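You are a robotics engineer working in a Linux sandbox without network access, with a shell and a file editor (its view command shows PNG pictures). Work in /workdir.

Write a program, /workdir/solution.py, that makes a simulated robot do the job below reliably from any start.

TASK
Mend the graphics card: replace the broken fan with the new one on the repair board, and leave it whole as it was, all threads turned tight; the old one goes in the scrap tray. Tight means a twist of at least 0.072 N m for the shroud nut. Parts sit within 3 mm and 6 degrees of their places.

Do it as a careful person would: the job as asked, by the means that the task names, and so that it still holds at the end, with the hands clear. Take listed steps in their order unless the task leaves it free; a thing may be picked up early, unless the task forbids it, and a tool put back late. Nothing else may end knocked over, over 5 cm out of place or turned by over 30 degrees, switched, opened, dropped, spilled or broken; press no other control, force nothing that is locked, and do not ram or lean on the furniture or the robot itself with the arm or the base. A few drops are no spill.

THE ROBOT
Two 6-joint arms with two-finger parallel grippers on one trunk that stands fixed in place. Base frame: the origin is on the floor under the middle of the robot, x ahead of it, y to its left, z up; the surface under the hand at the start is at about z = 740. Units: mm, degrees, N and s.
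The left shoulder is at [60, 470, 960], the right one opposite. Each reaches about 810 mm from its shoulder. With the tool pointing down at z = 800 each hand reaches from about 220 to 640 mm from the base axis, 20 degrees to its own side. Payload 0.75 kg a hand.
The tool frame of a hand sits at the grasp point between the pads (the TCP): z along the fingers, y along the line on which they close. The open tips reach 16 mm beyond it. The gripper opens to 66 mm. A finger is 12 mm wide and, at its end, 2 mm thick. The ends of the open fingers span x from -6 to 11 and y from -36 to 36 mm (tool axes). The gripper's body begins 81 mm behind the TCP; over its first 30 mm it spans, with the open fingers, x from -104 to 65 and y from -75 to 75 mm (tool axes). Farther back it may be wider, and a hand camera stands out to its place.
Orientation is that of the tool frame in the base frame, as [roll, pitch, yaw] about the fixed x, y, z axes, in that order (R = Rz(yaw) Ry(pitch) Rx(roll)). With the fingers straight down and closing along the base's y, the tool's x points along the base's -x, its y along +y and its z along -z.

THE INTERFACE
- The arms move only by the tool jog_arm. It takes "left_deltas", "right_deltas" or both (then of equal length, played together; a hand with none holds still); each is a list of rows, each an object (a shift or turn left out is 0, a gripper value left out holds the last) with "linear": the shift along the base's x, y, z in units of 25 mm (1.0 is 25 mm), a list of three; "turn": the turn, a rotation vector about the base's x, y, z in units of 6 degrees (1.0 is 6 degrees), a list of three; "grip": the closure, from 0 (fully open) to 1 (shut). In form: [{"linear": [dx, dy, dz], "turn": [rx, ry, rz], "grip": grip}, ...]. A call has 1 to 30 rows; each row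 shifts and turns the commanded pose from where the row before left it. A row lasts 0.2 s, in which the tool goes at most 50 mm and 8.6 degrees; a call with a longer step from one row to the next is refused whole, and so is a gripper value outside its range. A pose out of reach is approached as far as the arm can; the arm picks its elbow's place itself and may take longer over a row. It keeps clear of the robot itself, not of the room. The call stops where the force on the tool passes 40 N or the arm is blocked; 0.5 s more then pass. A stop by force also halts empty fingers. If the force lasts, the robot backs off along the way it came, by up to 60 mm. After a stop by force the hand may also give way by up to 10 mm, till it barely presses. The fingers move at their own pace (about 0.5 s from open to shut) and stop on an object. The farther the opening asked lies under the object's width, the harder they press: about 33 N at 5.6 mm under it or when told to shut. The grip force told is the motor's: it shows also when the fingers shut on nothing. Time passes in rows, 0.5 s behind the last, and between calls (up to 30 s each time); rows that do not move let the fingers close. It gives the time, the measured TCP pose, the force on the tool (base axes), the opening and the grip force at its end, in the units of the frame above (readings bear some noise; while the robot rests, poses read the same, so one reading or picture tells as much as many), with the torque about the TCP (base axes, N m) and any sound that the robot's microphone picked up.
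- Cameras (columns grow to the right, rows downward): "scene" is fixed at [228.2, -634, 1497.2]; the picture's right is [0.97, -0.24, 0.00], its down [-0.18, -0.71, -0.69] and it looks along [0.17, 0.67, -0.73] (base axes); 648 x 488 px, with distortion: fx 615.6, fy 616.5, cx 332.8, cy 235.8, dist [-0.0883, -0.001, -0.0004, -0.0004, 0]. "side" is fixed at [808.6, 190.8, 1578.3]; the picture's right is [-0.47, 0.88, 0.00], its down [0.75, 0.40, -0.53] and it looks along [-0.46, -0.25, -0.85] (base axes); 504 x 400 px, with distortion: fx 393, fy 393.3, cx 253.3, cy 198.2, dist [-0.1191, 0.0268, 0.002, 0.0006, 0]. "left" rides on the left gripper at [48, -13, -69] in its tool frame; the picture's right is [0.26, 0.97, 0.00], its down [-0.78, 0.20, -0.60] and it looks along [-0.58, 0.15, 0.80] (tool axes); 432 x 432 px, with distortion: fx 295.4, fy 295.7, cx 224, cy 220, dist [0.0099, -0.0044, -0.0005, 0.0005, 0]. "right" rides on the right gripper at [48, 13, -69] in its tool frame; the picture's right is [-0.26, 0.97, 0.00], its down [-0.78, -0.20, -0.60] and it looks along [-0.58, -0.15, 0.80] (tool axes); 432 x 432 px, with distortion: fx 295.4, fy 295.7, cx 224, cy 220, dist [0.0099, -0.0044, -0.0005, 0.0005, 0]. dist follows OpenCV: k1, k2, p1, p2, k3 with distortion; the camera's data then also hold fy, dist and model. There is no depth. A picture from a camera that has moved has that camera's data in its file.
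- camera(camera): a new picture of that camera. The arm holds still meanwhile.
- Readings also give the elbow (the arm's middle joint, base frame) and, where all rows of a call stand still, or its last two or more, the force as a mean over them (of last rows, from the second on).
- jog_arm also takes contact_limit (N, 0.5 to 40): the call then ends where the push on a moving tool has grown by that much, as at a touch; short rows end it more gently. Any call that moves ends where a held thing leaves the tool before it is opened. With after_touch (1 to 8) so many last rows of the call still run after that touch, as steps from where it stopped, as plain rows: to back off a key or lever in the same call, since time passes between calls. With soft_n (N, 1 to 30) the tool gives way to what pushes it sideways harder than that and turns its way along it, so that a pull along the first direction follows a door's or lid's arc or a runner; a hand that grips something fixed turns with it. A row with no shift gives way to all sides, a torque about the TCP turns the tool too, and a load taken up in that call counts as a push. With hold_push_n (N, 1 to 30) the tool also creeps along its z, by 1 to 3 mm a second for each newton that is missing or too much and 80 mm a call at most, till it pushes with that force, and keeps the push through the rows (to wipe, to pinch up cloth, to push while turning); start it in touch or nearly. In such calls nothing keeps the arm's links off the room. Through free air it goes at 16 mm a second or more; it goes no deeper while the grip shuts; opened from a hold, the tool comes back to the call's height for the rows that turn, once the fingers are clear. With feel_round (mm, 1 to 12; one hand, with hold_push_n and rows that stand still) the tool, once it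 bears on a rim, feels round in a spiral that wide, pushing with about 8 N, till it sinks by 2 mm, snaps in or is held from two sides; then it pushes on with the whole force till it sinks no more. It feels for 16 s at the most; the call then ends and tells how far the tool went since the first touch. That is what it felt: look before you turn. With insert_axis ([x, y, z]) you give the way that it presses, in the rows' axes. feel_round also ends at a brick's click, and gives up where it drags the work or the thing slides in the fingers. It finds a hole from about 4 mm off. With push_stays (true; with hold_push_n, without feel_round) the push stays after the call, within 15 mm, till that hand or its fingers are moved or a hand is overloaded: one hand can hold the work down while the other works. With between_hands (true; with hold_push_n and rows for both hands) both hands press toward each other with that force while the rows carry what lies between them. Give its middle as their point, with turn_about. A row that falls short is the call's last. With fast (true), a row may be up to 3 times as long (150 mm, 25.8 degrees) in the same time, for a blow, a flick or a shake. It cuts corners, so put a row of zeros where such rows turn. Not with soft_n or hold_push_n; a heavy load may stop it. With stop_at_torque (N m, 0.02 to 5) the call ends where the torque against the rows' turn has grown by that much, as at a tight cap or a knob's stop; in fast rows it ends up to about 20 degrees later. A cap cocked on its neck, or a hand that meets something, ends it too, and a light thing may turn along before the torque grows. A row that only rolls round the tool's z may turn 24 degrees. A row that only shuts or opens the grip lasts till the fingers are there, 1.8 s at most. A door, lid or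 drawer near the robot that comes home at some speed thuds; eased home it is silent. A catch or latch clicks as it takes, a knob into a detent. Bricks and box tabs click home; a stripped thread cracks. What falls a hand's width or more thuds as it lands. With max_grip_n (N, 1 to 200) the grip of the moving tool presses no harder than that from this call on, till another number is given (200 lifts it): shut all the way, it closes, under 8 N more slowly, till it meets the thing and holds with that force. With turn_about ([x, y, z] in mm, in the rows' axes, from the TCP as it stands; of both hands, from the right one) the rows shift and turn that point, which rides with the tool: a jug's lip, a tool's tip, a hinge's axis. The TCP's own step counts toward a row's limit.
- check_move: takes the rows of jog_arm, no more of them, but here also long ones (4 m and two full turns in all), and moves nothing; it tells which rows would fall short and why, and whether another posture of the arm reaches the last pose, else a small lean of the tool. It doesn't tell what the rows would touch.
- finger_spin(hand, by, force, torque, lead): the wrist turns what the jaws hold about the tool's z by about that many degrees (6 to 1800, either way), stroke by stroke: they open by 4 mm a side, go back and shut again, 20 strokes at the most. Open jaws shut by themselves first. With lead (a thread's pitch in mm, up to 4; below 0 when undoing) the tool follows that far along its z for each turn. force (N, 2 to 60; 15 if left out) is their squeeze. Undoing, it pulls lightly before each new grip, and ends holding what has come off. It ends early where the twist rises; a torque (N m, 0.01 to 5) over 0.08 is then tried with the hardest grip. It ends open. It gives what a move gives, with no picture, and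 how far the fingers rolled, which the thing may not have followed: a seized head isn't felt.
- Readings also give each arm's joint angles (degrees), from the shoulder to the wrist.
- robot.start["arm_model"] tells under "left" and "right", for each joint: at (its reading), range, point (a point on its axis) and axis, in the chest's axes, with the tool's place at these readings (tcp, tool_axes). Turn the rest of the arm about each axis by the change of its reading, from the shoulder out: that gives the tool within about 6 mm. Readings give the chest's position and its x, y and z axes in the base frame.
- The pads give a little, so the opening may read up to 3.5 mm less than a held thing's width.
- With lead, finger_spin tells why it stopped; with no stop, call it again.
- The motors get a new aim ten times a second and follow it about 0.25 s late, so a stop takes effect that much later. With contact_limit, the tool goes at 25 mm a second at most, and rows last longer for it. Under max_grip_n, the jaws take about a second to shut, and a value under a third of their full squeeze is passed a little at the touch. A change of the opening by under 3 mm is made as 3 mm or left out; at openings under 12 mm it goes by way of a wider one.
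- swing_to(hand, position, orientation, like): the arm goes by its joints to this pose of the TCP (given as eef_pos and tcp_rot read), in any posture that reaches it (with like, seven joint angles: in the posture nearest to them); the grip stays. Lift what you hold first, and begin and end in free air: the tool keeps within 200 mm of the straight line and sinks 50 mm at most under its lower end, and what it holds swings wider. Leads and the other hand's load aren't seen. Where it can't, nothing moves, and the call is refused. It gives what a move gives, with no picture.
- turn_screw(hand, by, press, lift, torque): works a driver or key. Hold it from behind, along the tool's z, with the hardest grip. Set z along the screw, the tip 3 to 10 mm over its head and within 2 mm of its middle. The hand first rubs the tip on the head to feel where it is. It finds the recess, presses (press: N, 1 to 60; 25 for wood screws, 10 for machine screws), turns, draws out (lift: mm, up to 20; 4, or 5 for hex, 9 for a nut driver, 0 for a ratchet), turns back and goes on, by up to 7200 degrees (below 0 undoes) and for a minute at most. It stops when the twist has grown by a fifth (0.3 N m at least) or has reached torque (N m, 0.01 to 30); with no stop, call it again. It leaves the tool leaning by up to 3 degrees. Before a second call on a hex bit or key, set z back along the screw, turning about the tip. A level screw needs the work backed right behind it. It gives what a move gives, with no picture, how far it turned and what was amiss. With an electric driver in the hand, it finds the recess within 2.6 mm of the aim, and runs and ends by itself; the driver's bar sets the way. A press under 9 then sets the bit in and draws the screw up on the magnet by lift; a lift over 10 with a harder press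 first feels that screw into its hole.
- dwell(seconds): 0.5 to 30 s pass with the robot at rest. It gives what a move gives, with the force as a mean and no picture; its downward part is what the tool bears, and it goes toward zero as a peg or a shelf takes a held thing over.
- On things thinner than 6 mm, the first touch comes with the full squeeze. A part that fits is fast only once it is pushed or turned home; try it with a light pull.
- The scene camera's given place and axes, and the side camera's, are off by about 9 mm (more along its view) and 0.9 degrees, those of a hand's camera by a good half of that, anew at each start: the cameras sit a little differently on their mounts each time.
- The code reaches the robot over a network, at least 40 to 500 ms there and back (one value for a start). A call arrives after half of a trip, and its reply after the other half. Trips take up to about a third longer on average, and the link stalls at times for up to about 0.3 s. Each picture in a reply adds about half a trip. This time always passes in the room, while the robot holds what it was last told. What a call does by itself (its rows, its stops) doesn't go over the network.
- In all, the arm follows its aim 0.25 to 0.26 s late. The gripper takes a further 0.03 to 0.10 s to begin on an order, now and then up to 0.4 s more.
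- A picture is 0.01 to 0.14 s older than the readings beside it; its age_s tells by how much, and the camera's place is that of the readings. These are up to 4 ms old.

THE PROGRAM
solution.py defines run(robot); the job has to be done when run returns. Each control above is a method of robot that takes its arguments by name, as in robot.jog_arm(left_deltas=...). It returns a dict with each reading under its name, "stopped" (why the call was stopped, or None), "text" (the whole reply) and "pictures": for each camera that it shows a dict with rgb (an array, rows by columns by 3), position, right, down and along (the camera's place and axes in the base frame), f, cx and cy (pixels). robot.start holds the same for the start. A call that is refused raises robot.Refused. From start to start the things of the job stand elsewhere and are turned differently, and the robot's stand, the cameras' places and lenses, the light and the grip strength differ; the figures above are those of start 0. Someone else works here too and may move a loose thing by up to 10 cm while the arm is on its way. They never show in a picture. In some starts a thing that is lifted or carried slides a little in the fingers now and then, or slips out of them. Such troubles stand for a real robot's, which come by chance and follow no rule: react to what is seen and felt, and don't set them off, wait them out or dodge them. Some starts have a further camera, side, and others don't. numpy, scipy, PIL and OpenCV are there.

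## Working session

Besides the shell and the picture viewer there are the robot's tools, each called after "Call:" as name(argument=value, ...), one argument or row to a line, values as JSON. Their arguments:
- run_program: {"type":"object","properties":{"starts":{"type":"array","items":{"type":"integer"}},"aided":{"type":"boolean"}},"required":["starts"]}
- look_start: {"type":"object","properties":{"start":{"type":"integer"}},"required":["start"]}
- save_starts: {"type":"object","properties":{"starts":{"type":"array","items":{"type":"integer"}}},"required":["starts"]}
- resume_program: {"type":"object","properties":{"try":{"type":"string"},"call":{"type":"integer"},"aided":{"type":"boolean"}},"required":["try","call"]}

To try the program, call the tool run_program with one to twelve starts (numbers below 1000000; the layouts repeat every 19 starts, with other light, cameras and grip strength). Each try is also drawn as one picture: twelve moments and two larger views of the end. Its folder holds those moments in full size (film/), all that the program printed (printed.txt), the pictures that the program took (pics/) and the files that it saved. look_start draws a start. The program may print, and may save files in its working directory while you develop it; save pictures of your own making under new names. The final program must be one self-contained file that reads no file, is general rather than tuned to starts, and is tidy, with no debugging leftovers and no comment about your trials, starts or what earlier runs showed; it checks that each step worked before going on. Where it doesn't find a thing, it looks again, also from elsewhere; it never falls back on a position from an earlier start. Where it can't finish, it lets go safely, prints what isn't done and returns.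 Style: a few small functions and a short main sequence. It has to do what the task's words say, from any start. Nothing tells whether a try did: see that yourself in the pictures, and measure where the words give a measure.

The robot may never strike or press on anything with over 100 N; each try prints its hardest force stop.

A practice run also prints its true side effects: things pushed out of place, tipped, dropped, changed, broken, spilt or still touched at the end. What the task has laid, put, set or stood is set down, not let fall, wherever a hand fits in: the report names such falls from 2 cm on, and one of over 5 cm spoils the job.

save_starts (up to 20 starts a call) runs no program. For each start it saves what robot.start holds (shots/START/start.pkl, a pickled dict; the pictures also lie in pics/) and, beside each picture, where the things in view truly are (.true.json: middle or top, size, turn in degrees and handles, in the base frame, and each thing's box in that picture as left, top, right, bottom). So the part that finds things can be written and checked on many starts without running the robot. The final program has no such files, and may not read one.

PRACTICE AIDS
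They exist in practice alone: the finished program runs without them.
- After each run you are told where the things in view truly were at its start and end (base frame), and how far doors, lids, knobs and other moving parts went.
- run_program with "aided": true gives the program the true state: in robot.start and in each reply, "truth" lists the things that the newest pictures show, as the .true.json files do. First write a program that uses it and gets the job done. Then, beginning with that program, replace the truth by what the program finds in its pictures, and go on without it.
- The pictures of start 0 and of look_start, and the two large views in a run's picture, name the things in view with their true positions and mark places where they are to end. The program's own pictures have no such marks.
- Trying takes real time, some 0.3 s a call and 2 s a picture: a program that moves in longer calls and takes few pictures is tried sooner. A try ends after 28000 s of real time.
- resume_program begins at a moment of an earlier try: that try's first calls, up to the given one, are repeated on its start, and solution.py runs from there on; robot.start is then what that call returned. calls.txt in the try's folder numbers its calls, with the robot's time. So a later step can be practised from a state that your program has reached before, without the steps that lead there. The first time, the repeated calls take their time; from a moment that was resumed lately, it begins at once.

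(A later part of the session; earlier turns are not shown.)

```bash
cd /workdir; cp dev/final_051.py solution.py; awk '/^STEP 7/,0' runs/057_start297/log.txt | cut -c1-240 | head -70; cat dev/mp.py
```

```text
STEP 7 install shroud # 359 t 587.3 cpu 70
  choose shroud 16 ('right', 0, 0, 8, 'cramped', np.int64(0))
  choose shroud 32 ('right', 0, 0, 8, 'cramped', np.int64(0))
  locate right # 364 True 90 0.78 1 jump [-0.6   2.61 -0.5   0.04 -0.05  0.49]
  refit shroud # 364 1.00 by [-0.61 -0.53  0.29  0.09 -0.05  0.57] at [ 75.52 -55.71   0.09] [(468, -83, 754, -90, 0)]
  locate right # 368 True 32 0.74 1 jump [-0.22  0.47  0.62  0.05 -0.04  0.05]
  refit shroud # 368 1.00 by [-0.07  0.03  0.17  0.02  0.11  0.05] at [ 75.45 -55.68   0.26] [(468, -83, 754, -90, 0)]
  HELD [ 75.36 -54.62  20.21] (1, 5) [-1.31 -2.45 -5.78] [-1.5  -2.41 -5.42] [-1.6  -2.41 -5.32] [-1.6  -2.41 -5.32]
the right arm does not get to its aim # 372
  choose shroud 16 ('right', 0, 0, 0, 'cramped', np.int64(1))
  choose shroud 32 ('right', 0, 0, 0, 'cramped', np.int64(1))
  locate right # 378 True 96 0.78 1 jump [ 0.28 -0.7  -0.07 -0.11  0.01 -0.05]
  refit shroud # 378 1.00 by [-0.01  0.17 -0.17  0.09 -0.05 -0.03] at [ 75.44 -55.52   0.08] [(468, -83, 754, -90, 0)]
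  locate right # 380 False 30 0.64 1 jump [0. 0. 0. 0. 0. 0.]
  refit shroud # 380 1.00 by [ 0.34 -0.56  0.95 -0.1   0.03 -0.01] at [ 75.78 -56.07   1.03] [(468, -83, 754, -90, 0)]
  HELD [ 75.68 -52.75  20.02] (1, 5) [ 1.12 -1.29 -4.04] [ 0.91 -1.28 -3.94] [ 0.83 -1.57 -4.02] [ 0.73 -1.67 -4.02]
the right arm does not get to its aim # 384
  choose shroud 16 ('right', 0, 0, 4, 'cramped', np.int64(0))
  choose shroud 32 ('right', 0, 0, 4, 'cramped', np.int64(0))
  locate right # 390 True 95 0.77 1 jump [-0.4   0.2  -0.81 -0.06  0.07  0.11]
  refit shroud # 390 1.00 by [-0.21  0.25 -0.69 -0.14 -0.01  0.05] at [ 75.57 -55.83   0.34] [(468, -83, 754, -90, 0)]
  locate right # 393 False 26 0.67 1 jump [0. 0. 0. 0. 0. 0.]
  refit shroud # 393 1.00 by [-0.45 -0.09 -0.33  0.02  0.04  0.14] at [ 75.12 -55.92   0.01] [(468, -83, 754, -90, 0)]
  HELD [ 75.03 -53.67  19.52] (1, 5) [ 1.21 -1.85 -4.15] [ 1.14 -2.1  -4.28] [ 1.15 -2.11 -4.19] [ 1.03 -2.   -4.19]
the right arm does not get to its aim # 397
  choose shroud 16 ('right', 0, 0, 8, 'cramped', np.int64(1))
  choose shroud 32 ('right', 0, 0, 8, 'cramped', np.int64(1))
  locate right # 403 True 114 0.78 1 jump [-0.07  0.15  0.9   0.1  -0.06  0.02]
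  refit shroud # 403 1.00 by [ 0.6   0.06  0.61 -0.05 -0.16 -0.11] at [ 75.72 -55.85   0.62] [(468, -83, 754, -90, 0)]
  locate right # 407 True 35 0.70 1 jump [ 0.67 -0.16 -0.65 -0.    0.13 -0.08]
  refit shroud # 407 1.00 by [-0.21  0.59 -0.23  0.14  0.14  0.05] at [ 75.5  -55.27   0.39] [(468, -83, 754, -90, 0)]
  HELD [ 75.41 -54.19  20.35] (1, 5) [ 0.34 -1.8  -4.22] [ 0.53 -1.87 -4.39] [ 0.44 -2.08 -4.4 ] [ 0.45 -2.18 -4.4 ]
the right arm does not get to its aim # 411
  choose shroud 16 ('right', 0, 0, 8, 'cramped', np.int64(0))
  choose shroud 32 ('right', 0, 0, 8, 'cramped', np.int64(0))
  locate right # 417 True 115 0.79 1 jump [-0.25 -0.45  0.24  0.03  0.01 -0.05]
  refit shroud # 417 1.00 by [ 0.   -0.52 -0.14  0.02  0.05 -0.09] at [ 75.51 -55.79   0.25] [(468, -83, 754, -90, 0)]
  locate right # 421 False 27 0.55 7 jump [0. 0. 0. 0. 0. 0.]
  refit shroud # 421 1.00 by [ 0.24 -0.26  0.47  0.01  0.06 -0.03] at [ 75.75 -56.05   0.72] [(468, -83, 754, -90, 0)]
  HELD [ 75.7  -54.98  20.68] (1, 5) [-1.66 -2.45 -4.61] [-1.81 -2.04 -4.72] [-1.71 -1.74 -4.23] [-1.71 -1.63 -4.21]
the right arm does not get to its aim # 425
  choose shroud 16 ('right', 0, 0, 4, 'cramped', np.int64(0))
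  choose shroud 32 ('right', 0, 0, 4, 'cramped', np.int64(0))
  locate right # 431 True 99 0.79 1 jump [ 0.06  0.01 -1.66 -0.14  0.09 -0.01]
  refit shroud # 431 1.00 by [-0.36  0.46 -0.74  0.06  0.03  0.  ] at [ 75.39 -55.6   -0.02] [(468, -83, 754, -90, 0)]
  locate right # 434 False 26 0.60 7 jump [0. 0. 0. 0. 0. 0.]
  refit shroud # 434 1.00 by [ 0.38 -0.7  -0.86 -0.18  0.05 -0.03] at [ 75.78 -56.29  -0.87] [(468, -83, 754, -90, 0)]
  # 436 jog_arm {} ['stopped in row 4 (right hand): the force on the tool passed its limit at 40 N (the readings are from after the stop); the commanded pose is now the measured one']
  HELD [ 75.75 -54.05  18.64] (1, 5) [ -0.23   0.09 -13.87] [ -0.95  -1.58 -13.76]
stopped in row 4 (right hand): the force on the tool passed its limit at 40 N (the readings are from after the stop); the commanded pose is now the measured one # 436
pressed right # 438 tool [ 74.93 -53.61 101.33] roll -51.5 w 65.9 z 847.9 F [1.0, -0.5, -5.9] -0.01 []
  choose shroud 16 ('right', 0, 10, 12, 'cramped', np.int64(0))
  choose shroud 32 ('right', 0, 10, 12, 'cramped', np.int64(0))
  locate right # 443 True 93 0.76 1 jump [-0.09  0.31  1.55  0.1  -0.09  0.02]
  refit shroud # 443 1.00 by [-0.35  0.64  0.72  0.11 -0.04  0.09] at [ 75.43 -55.65  -0.16] [(468, -83, 754, -90, 0)]
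  locate right # 445 False 29 0.66 1 jump [0. 0. 0. 0. 0. 0.]
  refit shroud # 445 1.00 by [ 0.34 -0.04  0.62 -0.01  0.02 -0.14] at [ 75.77 -55.69   0.46] [(468, -83, 754, -90, 0)]
  locate right # 447 True 33 0.87 1 jump [-0.27 -0.27 -0.19 -0.01  0.01 -0.03]
  refit shroud # 447 1.00 by [-0.33 -0.14 -0.17 -0.03  0.06  0.02] at [ 75.44 -55.83   0.29] [(468, -83, 754, -90, 0)]
  held  shroud # 450 1.00 by [ 0.01 -0.33  0.17  0.04  0.05 -0.16] [(469, -83, 755, -90, 0)]
  tips shroud 5.2 sank [0.37 0.71 2.11]
  held  shroud # 453 0.99 by [-0.04 -0.07  0.03  0.04  0.08  0.11] [(471, -82, 794, -90, 0)]
  locate right # 453 False 23 0.82 1 jump [0. 0. 0. 0. 0. 0.]
DROPPED shroud at [ 65.02 -45.11  59.1 ] [(461, -73, 763, -89, 17)] # 460
  HELD [ 48.17 -23.11  91.32] (4, 25)
dropped # 460
  refit shroud # 466 0.46 by [-1.42 -2.04  2.59 -0.95 -0.26  0.38] at [ 67.58 -45.04   2.59] [(461, -73, 763, -89, 17)]
  refit shroud # 472 0.46 by [-0.1   1.67 -2.15 -1.44  0.72  0.68] at [ 68.92 -38.33  -2.15] [(461, -73, 763, -89, 17)]
  refit shroud # 475 0.70 by [ 0.06  0.59  0.39  0.34  0.9  -0.73] at [-11.95  17.59   0.39] [(461, -73, 763, -89, 17)]
  refit shroud # 475 0.54 by [ 0.55  0.02  0.26  0.15 -0.03 -0.02] at [-6.45 -1.98 28.26] [(461, -73, 763, -89, 17)]
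import sys,glob,json,cv2,numpy as np
run=sys.argv[1]; a,b=int(sys.argv[2]),int(sys.argv[3]); cols=int(sys.argv[4]) if len(sys.argv)>4 else 4
d='/workdir/runs/'+run
cams=[int(l.split()[0]) for l in open(d+'/calls.txt') if 'camera' in l]
pics=[p for p in sorted(glob.glob(d+'/pics/*.png')) if not p.split('/')[-1].startswith('000')]
print(len(cams),len(pics)); ims=[]
for n,p in zip(cams,pics):
    if a<=n<=b:
        im=cv2.imread(p); pos=json.load(open(p[:-3]+'json'))['position']; cv2.putText(im,'%d %s'%(n,pos),(4,16),0,0.55,(255,0,255),2); ims.append(im)
W=np.zeros((432*((len(ims)+cols-1)//cols),432*cols,3),np.uint8)
for k,i in enumerate(ims): W[k//cols*432:k//cols*432+432,k%cols*432:k%cols*432+432]=i
cv2.imwrite('/workdir/dev/o.png',W)
```

```bash
cd /workdir && for s in 292 299 313; do echo == $s; grep -A14 "DROPPED" runs/057_start$s/log.txt | grep -E "DROPPED|refit shroud" | cut -c1-200; done; cat dev/lib.py
```

```text
== 292
DROPPED shroud at [17.31 15.65 69.13] [(475, 93, 754, -86, 180)] # 253
  refit shroud # 259 0.75 by [ 2.04  1.28 -1.7   1.94 -0.46  1.09] at [80.97 26.39 -1.7 ] [(475, 93, 754, -86, 180)]
  refit shroud # 259 0.47 by [-3.2   0.03  0.12 -0.69 -0.12  0.57] at [  32.8  -234.94    0.12] [(475, 93, 754, -86, 180)]
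  refit shroud # 259 0.56 by [-1.76 -2.82 -1.72  0.12  0.43  0.4 ] at [70.4  22.08 26.28] [(475, 93, 754, -86, 180)]
  refit shroud # 259 0.50 by [ 2.79  0.15  0.85  0.75 -0.13 -1.37] at [  75.78 -191.77   28.85] [(475, 93, 754, -86, 180)]
  refit shroud # 261 0.86 by [-0.78 -0.55  0.88  1.04  0.19 -0.48] at [80.23 25.75 -0.84] [(475, 93, 754, -86, 180)]
DROPPED shroud at [28.06 22.82 70.47] [(479, 87, 754, -92, 0)] # 412
  refit shroud # 418 1.00 by [ 0.34 -0.2  -0.39 -0.03 -0.08  0.43] at [86.33 15.79 -0.39] [(479, 87, 754, -92, 0)]
  refit shroud # 418 0.46 by [ 0.04 -3.08  0.1   0.3   0.09  0.59] at [87.93 77.92  0.1 ] [(479, 87, 754, -92, 0)]
  refit shroud # 418 0.78 by [-0.15 -0.1   0.72 -1.67 -0.12  0.09] at [  88.85 -238.1     0.72] [(479, 87, 754, -92, 0)]
  refit shroud # 418 0.54 by [-1.78  2.61 -2.39  0.57 -0.4  -0.92] at [76.24 32.62 25.61] [(479, 87, 754, -92, 0)]
  refit shroud # 418 0.76 by [ 1.04  0.29 -0.76  2.02 -0.7  -0.12] at [  78.03 -201.68   27.24] [(479, 87, 754, -92, 0)]
  refit shroud # 420 1.00 by [-1.76  0.71 -1.17 -0.08  0.21 -0.08] at [84.6  16.55 -1.57] [(479, 87, 754, -92, 0)]
  refit shroud # 423 1.00 by [ 0.9  -1.08  1.38 -0.21 -0.18 -0.03] at [85.47 15.44 -0.19] [(479, 87, 754, -92, 0)]
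  refit shroud # 425 1.00 by [ 0.12 -0.11  0.06 -0.09 -0.13 -0.02] at [85.58 15.33 -0.13] [(479, 87, 754, -92, 0)]
== 299
DROPPED shroud at [25.93 18.85 70.34] [(478, 48, 754, -85, 180)] # 260
  refit shroud # 266 0.64 by [ 2.14  1.32 -1.43  1.7  -0.5   0.7 ] at [88.02 30.5  -1.43] [(478, 48, 754, -85, 180)]
  refit shroud # 266 0.63 by [ 1.68  0.36  0.61 -0.84  0.05 -2.06] at [  93.67 -237.59    0.61] [(478, 48, 754, -85, 180)]
  refit shroud # 266 0.66 by [-2.25  1.95 -2.09  0.01  0.22  0.1 ] at [76.6  46.75 25.91] [(478, 48, 754, -85, 180)]
  refit shroud # 266 0.55 by [-1.98  9.52 -1.53 -0.29  0.17 -0.02] at [78.23 25.32 26.47] [(478, 48, 754, -85, 180)]
  refit shroud # 269 0.82 by [ 0.66  0.38  0.33  2.72 -1.29  0.92] at [86.63 34.43  0.33] [(478, 48, 754, -85, 180)]
  refit shroud # 269 0.45 by [ 0.43  1.04  1.7  -0.46 -1.72 -0.14] at [ 91.34 -26.93   1.7 ] [(478, 48, 754, -85, 180)]
  refit shroud # 269 0.47 by [-2.99 -0.26  1.24 -1.   -0.25  0.01] at [  36.01 -237.26    1.24] [(478, 48, 754, -85, 180)]
  refit shroud # 269 0.64 by [-1.77  0.99 -3.    1.65 -0.04  0.57] at [76.15 57.84 25.  ] [(478, 48, 754, -85, 180)]
  refit shroud # 269 0.52 by [ 0.64 -2.29 -0.22  2.28 -0.13  0.03] at [  36.64 -192.29   27.78] [(478, 48, 754, -85, 180)]
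  refit shroud # 269 0.68 by [ 3.99  0.6  -0.13  2.48 -0.18 -0.61] at [  81.97 -192.29   27.87] [(478, 48, 754, -85, 180)]
  refit shroud # 271 0.74 by [-1.05 -3.3  -0.82  0.76  0.4  -0.52] at [85.93 31.08 -0.67] [(478, 48, 754, -85, 180)]
  refit shroud # 274 0.73 by [ 1.65  1.97 -1.05  0.56 -0.07  0.19] at [87.48 31.1  -1.05] [(478, 48, 754, -85, 180)]
DROPPED shroud at [37.3  12.11 67.79] [(435, 29, 775, -90, 129)] # 399
  refit shroud # 405 0.51 by [ 0.45  1.65  0.42 -0.02  0.02  0.17] at [37.45  7.65  0.42] [(435, 29, 775, -90, 129)]
  refit shroud # 405 0.66 by [ 1.96  0.27  0.93 -1.99 -0.88  2.61] at [  92.96 -239.73    0.93] [(435, 29, 775, -90, 129)]
  refit shroud # 405 0.58 by [-1.97  0.09  0.93 -2.04 -0.82  0.63] at [  36.03 -239.91    0.93] [(435, 29, 775, -90, 129)]
  refit shroud # 405 0.62 by [ 1.56  0.18 -0.13  0.07  0.43 -0.3 ] at [ 3.56 -6.82 -0.13] [(435, 29, 775, -90, 129)]
  refit shroud # 405 0.73 by [ 3.8   0.54 -0.32  2.33 -0.74 -0.34] at [  85.78 -204.36   27.68] [(435, 29, 775, -90, 129)]
  refit shroud # 405 0.56 by [-0.36 -0.39 -0.13  1.92 -0.36  0.2 ] at [  38.64 -203.39   27.87] [(435, 29, 775, -90, 129)]
  refit shroud # 407 0.45 by [ 0.02 -0.35 -0.46  0.33  0.55 -0.16] at [  85.81 -204.69   27.21] [(435, 29, 775, -90, 129)]
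  refit shroud # 410 0.69 by [ 1.77 -0.1   0.77  0.13 -0.05 -1.28] at [  94.78 -247.05    0.77] [(435, 29, 775, -90, 129)]
  refit shroud # 410 0.66 by [-0.32 -0.2   0.43 -0.19  0.17  0.94] at [  36.68 -247.2     0.43] [(435, 29, 775, -90, 129)]
  refit shroud # 410 0.52 by [-1.91  0.62 -0.54  0.14 -0.28 -0.41] at [-1.9   7.64 27.46] [(435, 29, 775, -90, 129)]
  refit shroud # 410 0.67 by [ 1.66  0.36 -0.3   0.88 -0.18 -2.57] at [  84.63 -194.55   27.7 ] [(435, 29, 775, -90, 129)]
  refit shroud # 410 0.57 by [-1.    0.52 -0.99  0.63  0.18  0.81] at [  39.01 -195.47   27.01] [(435, 29, 775, -90, 129)]
== 313
DROPPED shroud at [41.21 12.91 71.18] [(445, 35, 754, -88, 180)] # 256
  refit shroud # 262 0.73 by [ 2.02  1.78 -1.23  1.41 -0.54  0.84] at [102.97  17.83  -1.23] [(445, 35, 754, -88, 180)]
  refit shroud # 262 0.61 by [ 1.94  0.56  0.49 -1.13  0.53 -0.7 ] at [  89.94 -237.44    0.49] [(445, 35, 754, -88, 180)]
  refit shroud # 262 0.56 by [-1.98 -2.52 -0.83  0.26  0.26  0.41] at [92.09 14.43 27.17] [(445, 35, 754, -88, 180)]
  refit shroud # 262 0.62 by [-3.1  -7.92  2.24 -0.8   0.32  0.  ] at [90.12 37.99 30.24] [(445, 35, 754, -88, 180)]
  refit shroud # 264 0.78 by [-1.58  1.32  1.5   1.67 -0.21 -0.07] at [101.32  19.05   0.29] [(445, 35, 754, -88, 180)]
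  refit shroud # 267 0.76 by [ 1.2   0.53 -0.03  1.57 -0.86  0.86] at [103.19  18.56  -0.03] [(445, 35, 754, -88, 180)]
  refit shroud # 267 0.59 by [-3.99 -6.06  3.01 -1.81  0.48 -0.43] at [90.18 50.83 31.01] [(445, 35, 754, -88, 180)]
  refit shroud # 269 0.79 by [-2.6   1.3  -0.6   1.48  0.11 -0.31] at [100.54  19.76  -0.63] [(445, 35, 754, -88, 180)]
  refit shroud # 273 0.75 by [ 1.67 -0.6   0.04 -2.24 -1.05 -0.77] at [102.69   4.44   0.04] [(445, 35, 754, -88, 180)]
  refit shroud # 273 0.62 by [-1.23  0.27 -2.27 -1.74 -0.32 -0.57] at [ 92.77 -20.77  25.73] [(445, 35, 754, -88, 180)]
  refit shroud # 275 0.92 by [ 0.24  1.94 -0.18 -0.59 -0.23  0.6 ] at [102.9    6.38  -0.21] [(445, 35, 754, -88, 180)]
DROPPED shroud at [97.59 16.95 41.39] [(441, 34, 754, -88, 180)] # 406
  refit shroud # 412 0.87 by [ 0.33  0.52 -2.09  2.39 -0.04  0.21] at [97.31 13.53 -2.09] [(441, 34, 754, -88, 180)]
  refit shroud # 412 0.48 by [ 0.21 -0.22 -0.53 -0.71 -0.31  0.12] at [ 99.21 -49.21  -0.53] [(441, 34, 754, -88, 180)]
  refit shroud # 412 0.58 by [ 0.4  -2.38 -1.12  0.33 -0.02  0.17] at [95.47 72.64 -1.12] [(441, 34, 754, -88, 180)]
  refit shroud # 412 0.51 by [ 0.64  0.05 -0.42  0.46  0.07 -0.17] at [  81.64 -195.96   27.58] [(441, 34, 754, -88, 180)]
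  refit shroud # 414 0.73 by [-1.87  0.28 -1.38  2.02  0.49 -0.32] at [95.44 13.8  -3.45] [(441, 34, 754, -88, 180)]
  refit shroud # 417 0.98 by [ 0.27  0.53  0.16  2.55 -0.35  0.22] at [98.25 15.54  0.16] [(441, 34, 754, -88, 180)]
  refit shroud # 417 0.49 by [-0.64  2.17  1.37 -0.53 -0.5  -1.39] at [100.24 -45.87   1.37] [(441, 34, 754, -88, 180)]
  refit shroud # 417 0.50 by [-0.68 -2.11  1.04 -0.37 -0.3   1.83] at [96.32 75.89  1.04] [(441, 34, 754, -88, 180)]
  refit shroud # 417 0.52 by [ 2.5   3.54 -6.52  7.18  0.27 -0.42] at [99.4  30.61 21.48] [(441, 34, 754, -88, 180)]
  refit shroud # 417 0.58 by [-0.92  0.84 -1.41  0.95  0.03 -0.01] at [  39.09 -197.15   26.59] [(441, 34, 754, -88, 180)]
  refit shroud # 419 0.86 by [-1.35 -0.66 -2.19  0.32 -0.11  0.29] at [96.94 14.93 -2.07] [(441, 34, 754, -88, 180)]
import pickle, sys, os
exec(open('/workdir/dev/core.py').read())
np.set_printoptions(precision=2, suppress=True, linewidth=200)
_cache={}
def load(run):
    if run not in _cache: _cache[run]=pickle.load(open('/workdir/runs/%s/log.pkl'%run,'rb'))
    return _cache[run]
def shot(run,n):
    LOG,STATE=load(run); s=[x for x in STATE if x['n']==n][0]
    p=Picture(LOG[n][2]['pictures'][s['side']])
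    for b in finger_bodies(s['width']): p.hide(inv(s['mount']),b)
    p.s=s; p.T=s.get('located',s['tool']); p.view=inv(p.T@s['mount']); p.truth=LOG[n][2].get('truth'); p.name='%s/%d'%(run[:3],n)
    return p
def rect(p,view,z,x0,x1,y0,y1,sc=8,grid=10):
    xs=np.arange(x0,x1,1/sc); ys=np.arange(y1,y0,-1/sc); X,Y=np.meshgrid(xs,ys)
    px=p.project(carry(view,np.c_[X.ravel(),Y.ravel(),np.full(X.size,z)])).astype(np.float32).reshape(*X.shape,2)
    im=cv2.remap(p.rgb,px[...,0],px[...,1],cv2.INTER_CUBIC); im=(255*(im.clip(0,255)/255.)**0.7).astype(np.uint8); o=im.copy()
    if grid:
        for x in range(int(np.ceil(x0/grid))*grid,int(x1),grid):
            cv2.line(o,(int((x-x0)*sc),0),(int((x-x0)*sc),o.shape[0]),(255,0,255),1); cv2.putText(im,str(x),(int((x-x0)*sc)+2,12),0,0.4,(255,0,255))
        for y in range(int(np.ceil(y0/grid))*grid,int(y1),grid):
            cv2.line(o,(0,int((y1-y)*sc)),(o.shape[1],int((y1-y)*sc)),(255,0,255),1); cv2.putText(im,str(y),(2,int((y1-y)*sc)-2),0,0.4,(255,0,255))
    return cv2.addWeighted(im,0.65,o,0.35,0)
def overlay(p,items,sc=3,reach=2.5,gamma=0.7):
    im=cv2.resize((255*(p.rgb.clip(0,255)/255.)**gamma).astype(np.uint8),None,fx=sc,fy=sc,interpolation=cv2.INTER_CUBIC)
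    for view,shape in items:
        f=p.match(view,shape,reach); m=p.miss(view,f); px=p.project(carry(view,f[:,:3]))
        for (u,v),e in zip((px+0.5)*sc-0.5,m):
            cv2.circle(im,(int(round(u)),int(round(v))),1 if sc<3 else 2,(0,255,0) if abs(e)<1 else (255,0,0) if np.isnan(e) else (255,255,0),-1)
    cv2.putText(im,getattr(p,'name',''),(4,14),0,0.5,(255,0,255))
    return im
def save(ims,out='a.png',cols=3):
    h=max(i.shape[0] for i in ims); w=max(i.shape[1] for i in ims); W=np.zeros((h*((len(ims)+cols-1)//cols),w*min(cols,len(ims)),3),np.uint8)
    for k,i in enumerate(ims): W[(k//cols)*h:(k//cols)*h+i.shape[0],(k%cols)*w:(k%cols)*w+i.shape[1]]=i
    cv2.imwrite(out,W[:,:,::-1])
```

```bash
cd /workdir; cmp solution.py dev/final_051.py && echo same; wc -l solution.py dev/core.py dev/job.py; ls; ls dev | head -150
```

```text
same
  1196 solution.py
   687 dev/core.py
   509 dev/job.py
  2392 total
__pycache__
a.png
b.png
dev
m0.png
m12.png
m18.png
m6.png
pics
runs
shots
solution.py
start0
a.txt
an1.py
arm0.py
b.txt
base.py
calls.py
capt.pkl
core.py
core_v1.py
core_v10.py
core_v11.py
core_v12.py
core_v13.py
core_v14.py
core_v2.py
core_v3.py
core_v4.py
core_v5.py
core_v6.py
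core_v7.py
core_v8.py
core_v9.py
crop.py
dbg.py
even.pkl
exp1.py
exp2.py
exp3.py
exp3lib.py
exp4.py
exp5.py
exp6.py
exp7.py
exp8.py
exp9.py
fallback_033.py
fallback_037.py
fallback_038.py
final_040.py
final_051.py
fing.pkl
fit004.pkl
job.py
job_v10.py
job_v11.py
job_v12.py
job_v13.py
job_v14.py
job_v3.py
job_v4.py
job_v5.py
job_v6.py
job_v7.py
job_v8.py
job_v9.py
joints.py
lags.pkl
lib.py
lib2.py
mk.sh
mont.py
mount004.pkl
mp.py
nuts.pkl
nutset.pkl
nutset2.pkl
o.png
ov.py
plot.py
r46.pkl
show.py
snaplib.py
t1.py
t10.py
t11.py
t12.py
t13.py
t14.py
t15.py
t2.py
t20.py
t21.py
t22.py
t23.py
t24.py
t25.py
t26.py
t27.py
t28.py
t3.py
t30.py
t31.py
t32.py
t33.py
t34.py
t35.py
t36.py
t37.py
t38.py
t4.py
t40.py
t41.py
t42.py
t43.py
t44.py
t45.py
t46.py
t47.py
t48.py
t49.py
t5.py
t50.py
t51.py
t52.py
t53.py
t54.py
t55.py
t56.py
t57.py
t6.py
t60.py
t61.py
t62.py
t63.py
t64.py
t65.py
t66.py
t67.py
t68.py
t7.py
t70.py
t71.py
t72.py
t73.py
t74.py
t8.py
t9.py
vis0.py
```

```bash
cd /workdir; sed -n 1,420p dev/core.py
```

```text
"""Replaces the broken fan of a graphics card.

The nuts and the shroud come off, the broken fan goes into the scrap tray, the new one takes its
seat, and the shroud and the nuts go back on and are tightened. Things are found by fitting their
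outlines to the pictures of the hand cameras; the same fits correct the arms' own readings.
"""
from itertools import product

import cv2
import numpy as np
from numpy.linalg import inv, norm
from scipy.linalg import eigh
from scipy.ndimage import gaussian_filter1d, map_coordinates, maximum_filter1d
from scipy.spatial.transform import Rotation


class Mishap(Exception):
    """A step did not go as it was meant to."""


# ---------------------------------------------------------------- poses

def pose(place=(0, 0, 0), turn=(0, 0, 0)):
    """A 4 x 4 pose from a place and a rotation vector in degrees."""
    T = np.eye(4)
    T[:3, :3] = cv2.Rodrigues(np.radians(np.array(turn, float)))[0]
    T[:3, 3] = place
    return T


def turn_of(R):
    return Rotation.from_matrix(R[:3, :3]).as_rotvec(degrees=True)


def gap(goal, T):
    """The shift and the turn that take pose T to the goal."""
    return np.r_[goal[:3, 3] - T[:3, 3], turn_of(goal[:3, :3] @ T[:3, :3].T)]


def carry(T, points):
    return np.asarray(points, float) @ T[:3, :3].T + T[:3, 3]


def raised(T, height):
    return pose((0, 0, height)) @ T


def flat(place=(0, 0, 0), yaw=0):
    return pose(place, (0, 0, yaw))


def downward(place, yaw=0, lean=0):
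    """The tool pointing down; a lean takes the wrist to the camera's side."""
    return flat(place, yaw) @ pose(turn=(0, 180 - lean, 0))


def heading(T):
    return np.degrees(np.arctan2(-T[0, 1], T[1, 1]))


def wrapped(angle, period=360):
    return (angle + period / 2) % period - period / 2


def tilt(T):
    return np.degrees(np.arccos(np.clip(T[2, 2], -1, 1)))


def between(A, B, turn, share):
    """The pose part way from A to B, on a way that changes the heading by turn."""
    end = flat(yaw=-turn) @ B
    T = flat(yaw=turn * share) @ pose(turn=gap(end, A)[3:] * share) @ A
    T[:3, 3] = A[:3, 3] + (B[:3, 3] - A[:3, 3]) * share
    return T


# ---------------------------------------------------------------- outlines
# An outline has a row for each sample: point, direction along the edge, direction out of the thing.

def line(a, b, out, step=2.5):
    a, b = np.array(a, float), np.array(b, float)
    count = max(2, int(norm(b - a) / step))
    share = (np.arange(count)[:, None] + 0.5) / count
    return np.c_[a + (b - a) * share, np.tile(np.r_[(b - a) / norm(b - a), out], (count, 1))]


def ring(middle, radius, sign=1, count=40):
    angle = np.arange(count) * 2 * np.pi / count
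    out = np.c_[np.cos(angle), np.sin(angle), 0 * angle]
    return np.c_[np.array(middle) + radius * out, np.cross((0, 0, 1), out), sign * out]


def rectangle(x, y, z, corner):
    return np.vstack([line((s * x, corner - y, z), (s * x, y - corner, z), (s, 0, 0)) for s in (-1, 1)]
                     + [line((corner - x, s * y, z), (x - corner, s * y, z), (0, s, 0)) for s in (-1, 1)])


def hexagon(middle, radius):
    corners = ring(middle, radius, count=6)[:, :3]
    return np.vstack([line(0.85 * a + 0.15 * b, 0.15 * a + 0.85 * b, (a + b) / 2 - middle, 0.8)
                      for a, b in zip(corners, np.roll(corners, 1, 0))])


def facing(outline, eye):
    """Which samples have their wall turned to the eye."""
    sight = eye - outline[:, :3]
    return (sight * outline[:, 6:]).sum(1) > 0.03 * norm(sight, axis=1)


def silhouette(outline, eye, depth):
    """The outline of an upright prism: walls that face the eye end at their foot."""
    seen = outline.copy()
    seen[facing(outline, eye), 2] -= depth
    return seen


def barrel(radius, end, angles):
    """The sides and the far end of a strip on a cylinder, which runs along y from the origin."""
    arc = radius * np.c_[np.sin(np.radians(angles)), 0 * angles, np.cos(np.radians(angles))]
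    rim = arc + (0, end, 0)
    return np.vstack([line(arc[i], rim[i], (s, 0, 0), 1) for i, s in ((0, -1), (-1, 1))]
                     + [line(a, b, (0, np.sign(end), 0), 1) for a, b in zip(rim, rim[1:])])


def moved(outline, shift):
    return outline + np.r_[shift, np.zeros(6)]


def finger_outline(width):
    edges = []
    for s in (-1, 1):
        y = s * width / 2
        edges += [line((8.7, y + s * 3.1, 14.2), (15.9, y + s * 17.5, -20), (1, s, 1), 1.5),
                  line((-1.9, y + s * 0.15, 13.4), (-21.2, y + s * 5.5, -40), (-1, -s, 0), 2),
                  line((7, y, 16.1), (0.4, y - s * 0.1, 15.9), (0, 0, 1), 0.8)]
    return [("dark", np.vstack(edges))]


def finger_bodies(width):
    corners = np.array([(8.3, 0, 16), (8.3, 2.4, 16), (-1, 0, 16), (-1, 2.4, 16), (20, 5.5, -40),
                        (20, 26, -40), (-21, 5.5, -40), (-27, 7, -56), (-27, 30, -56), (16, 7, -56)])
    return [(corners + (0, width / 2, 0)) * (1, s, 1) for s in (-1, 1)]


def hand_points(width):
    """Points that need room: along the fingers, under the body and the camera, and on the line of sight."""
    fingers = [np.linspace(body[:4], body[[4, 5, 7, 8]], 14).reshape(-1, 3) for body in finger_bodies(width)]
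    x, y = np.mgrid[-112:69:10, -30:31:10].reshape(2, -1)
    sight = np.linspace((14, 0, 14), (52, 0, -60), 14)
    return np.vstack(fingers + [np.c_[x, y, np.interp(x, (-112, 68), (-73, -56))], sight])


# ---------------------------------------------------------------- pictures

BOARD_BLUE = np.float32([0.8, 1, 1.11])   # the repair board's red, green and blue, over its green


def balanced(rgb):
    """A picture without its colour cast, which shows in the blue of the board; glare stays white."""
    blue = rgb[..., 2] - rgb[..., 0]
    bluest = np.percentile(blue, 99)
    board = np.median(rgb[blue >= min(0.6 * bluest, bluest)], 0).clip(1)
    gain = (BOARD_BLUE * board[1] / board).clip(0.8, 1.2)
    return np.minimum(rgb * gain, 255 * gain.min())


class Picture:
    """A camera's picture, with the means to fit outlines to its edges."""

    def __init__(self, data):
        self.rgb = balanced(data["rgb"].astype(np.float32))
        self.focal = np.array([data["f"], data.get("fy", data["f"])])
        self.centre = np.array([data["cx"], data["cy"]])
        self.dist = np.array(data.get("dist", np.zeros(5)), float)
        self.given = pose(data["position"], turn_of(np.c_[data["right"], data["down"], data["along"]]))
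        self.hidden = np.zeros(self.rgb.shape[:2], np.uint8)
        r, g, b = np.moveaxis(self.rgb, 2, 0)
        self.layers = {"red": r - g, "cool": g - r, "warm": r - b, "pale": r, "drab": -np.abs(r - b - 25),
                       "steel": np.minimum(1.2 * r - b - 15, g - r + 30), "dark": -12 * np.sqrt(self.rgb.max(2))}

    def project(self, points):
        """Pixels of points that are given in the camera's frame."""
        k1, k2, p1, p2, k3 = self.dist
        x, y = (points[:, :2] / np.maximum(points[:, 2:], 1)).T
        rr = np.minimum(x * x + y * y, 2)
        radial = 1 + rr * (k1 + rr * (k2 + rr * k3))
        return np.c_[x * radial + 2 * p1 * x * y + p2 * (rr + 2 * x * x),
                     y * radial + 2 * p2 * x * y + p1 * (rr + 2 * y * y)] * self.focal + self.centre

    def hide(self, view, body, windows=()):
        """Leaves out what lies behind a convex body, but for the windows in it."""
        cover = np.zeros_like(self.hidden)
        for points, value in [(body, 1)] + [(window, 0) for window in windows]:
            hull = cv2.convexHull(self.project(carry(view, points)).clip(-3000, 3000).astype(np.int32))
            cv2.fillConvexPoly(cover, hull, value)
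            cv2.polylines(cover, [hull], True, 1, 6)
        self.hidden |= cover

    def shows(self, pixels):
        cell = np.round(pixels).astype(int)
        within = cell.clip(4, np.array(self.hidden.shape[::-1]) - 5)
        return (cell == within).all(1) & (self.hidden[within[:, 1], within[:, 0]] == 0)

    def sample(self, layer, view, points):
        """A layer's values at those of the points that show."""
        pixels = self.project(carry(view, points))
        return map_coordinates(self.layers[layer], pixels[self.shows(pixels)].T[::-1], order=1)

    def trace(self, view, outline):
        """Pixels and outward normals of an outline."""
        pixels, along, out = (self.project(carry(view, outline[:, :3] + 0.2 * step))
                              for step in (0, outline[:, 3:6], outline[:, 6:]))
        normals = (along - pixels)[:, ::-1] * (1, -1)
        normals *= np.sign((normals * (out - pixels)).sum(1, keepdims=True))
        return pixels, normals / (norm(normals, axis=1, keepdims=True) + 1e-9)

    def edges(self, layer, pixels, normals, reach):
        """How far along each normal the layer falls off; NaN where it doesn't."""
        steps = np.arange(-reach - 2, reach + 2.1, 0.5)
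        probes = pixels[:, None] + steps[:, None] * normals[:, None]
        aside = normals[:, None, ::-1] * (1, -1)
        profile = sum(map_coordinates(self.layers[layer], (probes + k * aside).T[::-1], order=1, mode="nearest")
                      for k in (-1, 0, 1)).T / 3
        fall = -2 * gaussian_filter1d(profile, 1.4, axis=1, order=1)
        before, here, after = fall[:, 3:-5], fall[:, 4:-4], fall[:, 5:-3]
        peaks = here * ((here >= before) & (here >= after) & (here > 4)) * np.exp(-0.5 * (steps[4:-4] / reach) ** 2)
        best = np.arange(len(pixels)), peaks.argmax(1)
        bend = np.minimum(before[best] - 2 * here[best] + after[best], -1e-6)
        offset = steps[4:-4][best[1]] + 0.25 * (before[best] - after[best]) / bend
        return np.where(peaks[best] > 0, offset, np.nan)

    def match(self, view, shape, reach):
        """The visible samples of a shape, with the edge pixels found for them and their normals."""
        found = [np.zeros((0, 7))]
        for layer, outline in shape(inv(view)[:3, 3]):
            pixels, normals = self.trace(view, outline)
            seen = self.shows(pixels)
            if seen.any():
                offset = self.edges(layer, pixels[seen], normals[seen], reach)
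                found.append(np.c_[outline[seen, :3], pixels[seen] + offset[:, None] * normals[seen], normals[seen]])
        return np.vstack(found)

    def miss(self, view, found):
        return ((found[:, 3:5] - self.project(carry(view, found[:, :3]))) * found[:, 5:]).sum(1)

    def weakest(self, view, shape):
        """The share of a shape's edges that show, across the direction in which it is least."""
        found = self.match(view, shape, 2)
        normals, hit = found[:, 5:], np.abs(self.miss(view, found)) < 1
        return eigh(normals[hit].T @ normals[hit], normals.T @ normals + np.eye(2) / 2)[0][0]


def fit(sights, guess, spread, reach, start=None):
    """Refines parameters, known as guess with covariance spread, until shapes lie on their edges.

    A sight is (picture, view, shape): view(x) is the shape's pose in the camera's frame, and
    shape(eye) gives its outlines. Returns the parameters, their covariance, and for how many
    samples, and what share of those in view, an edge lies within a pixel.
    """
    x, prior = np.array(guess if start is None else start, float), inv(spread)
    for reach in [r for r in (20, 14, 10, 7, 5, 3.5, 2.5, 2) if r <= reach]:
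        found = [picture.match(view(x), shape, reach) for picture, view, shape in sights]

        def misses(values):
            return np.concatenate([picture.miss(view(values), f) for (picture, view, _), f in zip(sights, found)])

        miss = misses(x)
        known = np.isfinite(miss)
        slope = np.stack([(miss - misses(x + step))[known] / 0.01 for step in np.eye(len(x)) * 0.01], 1)
        change = np.zeros(len(x))
        for scale in reach / np.array([1, 2, 3, 3.5, 3.5]):
            weight = (1 + ((miss[known] - slope @ change) / scale) ** 2) ** -2 / (reach / 2) ** 2
            information = slope.T @ (slope * weight[:, None]) + prior
            change = np.linalg.solve(information, slope.T @ (weight * miss[known]) - prior @ (x - guess))
        x = x + change
    hits = int((np.abs(misses(x)) < 1).sum())
    return x, inv(information), hits, hits / max(len(miss), 1)


def best_start(sight, guess, spread, count=600):
    """Of many parameters drawn around the guess, those that put the shape most nearly on edges."""
    picture, view, shape = sight
    draws = np.random.default_rng(0).multivariate_normal(guess, spread, count)
    scores = np.zeros(count)
    for layer, outline in shape(inv(view(guess))[:3, 3]):
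        smooth = cv2.GaussianBlur(picture.layers[layer], (0, 0), 3)
        slope = np.dstack(np.gradient(smooth)[::-1])
        for i, x in enumerate(draws):
            pixels, normals = picture.trace(view(x), outline)
            seen = picture.shows(pixels)
            columns, rows = np.round(pixels[seen]).astype(int).T
            scores[i] += (-(slope[rows, columns] * normals[seen]).sum(1)).clip(0, 8).sum()
    return draws[np.argsort(-scores)[:6]]


def search(sights, guess, spread):
    """A fit from the best of several starts, for a guess that is only rough."""
    fits = [fit(sights, guess, spread, 14, start) for start in best_start(sights[0], guess, spread)]
    return max(fits, key=lambda result: result[2])


# ---------------------------------------------------------------- things

BOARD = np.array([(-130, -320), (170, 320)])   # the repair board's corners, about the card in its brackets
STUDS = np.array([(0, 69, 0), (0, -69, 0)])


class Thing:
    """A part or the tray. Its frame lies under its middle; its pose is given in the card's frame.

    Each kind has a size, and a shape: for an eye's place, its outlines, each with the picture
    layer in which it stands out.
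    """

    symmetry = 180     # the least turn after which it is the same again
    grips = [(0, 0)]   # the turns and shifts of the hand with which it can be taken
    depth = 3          # how far above its foot the fingertips take it
    squeeze = 20       # the most that the fingers press it, N
    sure = 0.8         # the share of its outline that has to show where it lies free
    windows = ()       # openings through which the camera sees

    def __init__(self, name, seat=None):
        self.name, self.seat, self.pose, self.lost = name, seat, None, False

    @property
    def blocks(self):
        """The room that it takes up, as boxes: the middle's x and y, then the size."""
        return [(0, 0, *self.size)]

    @property
    def opening(self):
        return min(self.size[0] + 12, 66)

    @property
    def corners(self):
        return np.array([(x, y, z) for x in (-0.5, 0.5) for y in (-0.5, 0.5) for z in (0, 1)]) * self.size

    @property
    def seated(self):
        return self.pose is not None and self.seat is not None and not self.lost and self.sits(self.pose)

    def sits(self, T):
        """Whether a pose is that of its seat."""
        off = gap(T, self.seat)
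        return norm(off[:2]) < 3 and off[2] < 1.5 and tilt(T) < 4

    def refit(self, picture, view, start, spread):
        """Its pose near start, and the share of its outline that the picture shows there."""
        sights = [(picture, lambda x: view @ start @ pose(x[:3], x[3:]), self.shape)]
        guess, spread = np.zeros(6), np.diag(spread) ** 2
        x, _, hits, share = fit(sights, guess, spread, 5)
        if share < self.sure:
            farther = search(sights, guess, spread)
            if farther[2] > 1.15 * hits:
                x, _, hits, share = farther
        T = start @ pose(x[:3], x[3:])
        samples = sum(len(outline) for _, outline in self.shape(inv(view @ T)[:3, 3]))
        return T, min(share, 2 * hits / samples, picture.weakest(view @ T, self.shape) + 0.2)

    def spot(self, picture, view, level=0):
        """Poses at a level, likeliest first, at which its outline follows the picture's edges."""
        ys, xs = np.mgrid[-420:420, -240:280]
        pixels = picture.project(carry(view, np.c_[xs.ravel(), ys.ravel(), np.full(xs.size, level + self.size[2])]))
        yaws = np.arange(0, self.symmetry, 250 / self.size.max())
        scores = np.zeros((len(yaws),) + xs.shape, np.float32)
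        for layer, outline in self.shape(np.array([0, 0, 1e4])):
            plan = cv2.remap(picture.layers[layer], pixels.astype(np.float32).reshape(*xs.shape, 2), None, 1)
            slope = np.array(np.gradient(cv2.GaussianBlur(plan, (0, 0), 1.3))[::-1])
            slope *= picture.shows(pixels).reshape(xs.shape) / (norm(slope, axis=0) + 3)
            for score, yaw in zip(scores, yaws):
                turned = flat(yaw=yaw)
                columns, rows, _ = np.round(carry(turned, outline[:, :3]) + 85).astype(int).T
                for part, out in zip(slope, carry(turned, outline[:, 6:]).T):
                    kernel = np.zeros((171, 171), np.float32)
                    np.add.at(kernel, (rows, columns), -out)
                    score += cv2.filter2D(part, -1, kernel, borderType=cv2.BORDER_CONSTANT)
        best = scores.max(0) * (xs < BOARD[1, 0] + 35)
        for _ in range(4):
            cell = np.unravel_index(best.argmax(), best.shape)
            yield flat((xs[cell], ys[cell], level), wrapped(yaws[scores[:, cell[0], cell[1]].argmax()], self.symmetry))
            best[np.hypot(xs - xs[cell], ys - ys[cell]) < self.size[0] / 2] = 0


class Card(Thing):
    """The card in its brackets, known by its contacts and by the posts under its studs."""

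    size = np.array([82, 190, 49])
    blocks = [(-4, 0, 72, 170, 12), (0, 0, 54, 172, 26)] + [(x, y, 10, 10, 49) for x, y, _ in STUDS] \
        + [(0, y, 82, 25, 16) for y in (-82.5, 82.5)]

    def shape(self, eye):
        contacts = moved(rectangle(2.9, 43.9, 0, 0.5), (-37.2, -2.5, 11.7))
        return [("warm", np.vstack([contacts] + [hexagon(stud + (0, 0, 38.5), 4.68) for stud in STUDS]))]


class Tray(Thing):
    size = np.array([110, 130, 25])

    def shape(self, eye):
        return [("warm", silhouette(rectangle(55, 65, 25, 8), eye, 25))]


class Shroud(Thing):
    size, sure = np.array([58, 156, 13]), 0.9
    rise = 10.5   # how far above its seat it meets its studs
    grips = [(0, shift) for shift in range(-30, 31, 10)]
    windows = [ring((0, y, 12), 22)[:, :3] for y in (-31, 31)]

    def shape(self, eye):
        outline = np.vstack([rectangle(29.05, 78.1, 13, 4)] + [ring((0, y, 13), 22.85, -1) for y in (-31, 31)])
        return [("red", outline[~facing(outline, eye)])]


class Fan(Thing):
    size, symmetry, sure, rise = np.array([50, 50, 12]), 90, 0.72, 5.5
    grips = [(turn, 0) for turn in range(0, 360, 90)]
    frame, hub = "dark", "pale"

    def shape(self, eye):
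        return [(self.frame, silhouette(rectangle(25, 25, 12, 4), eye, 12)),
```

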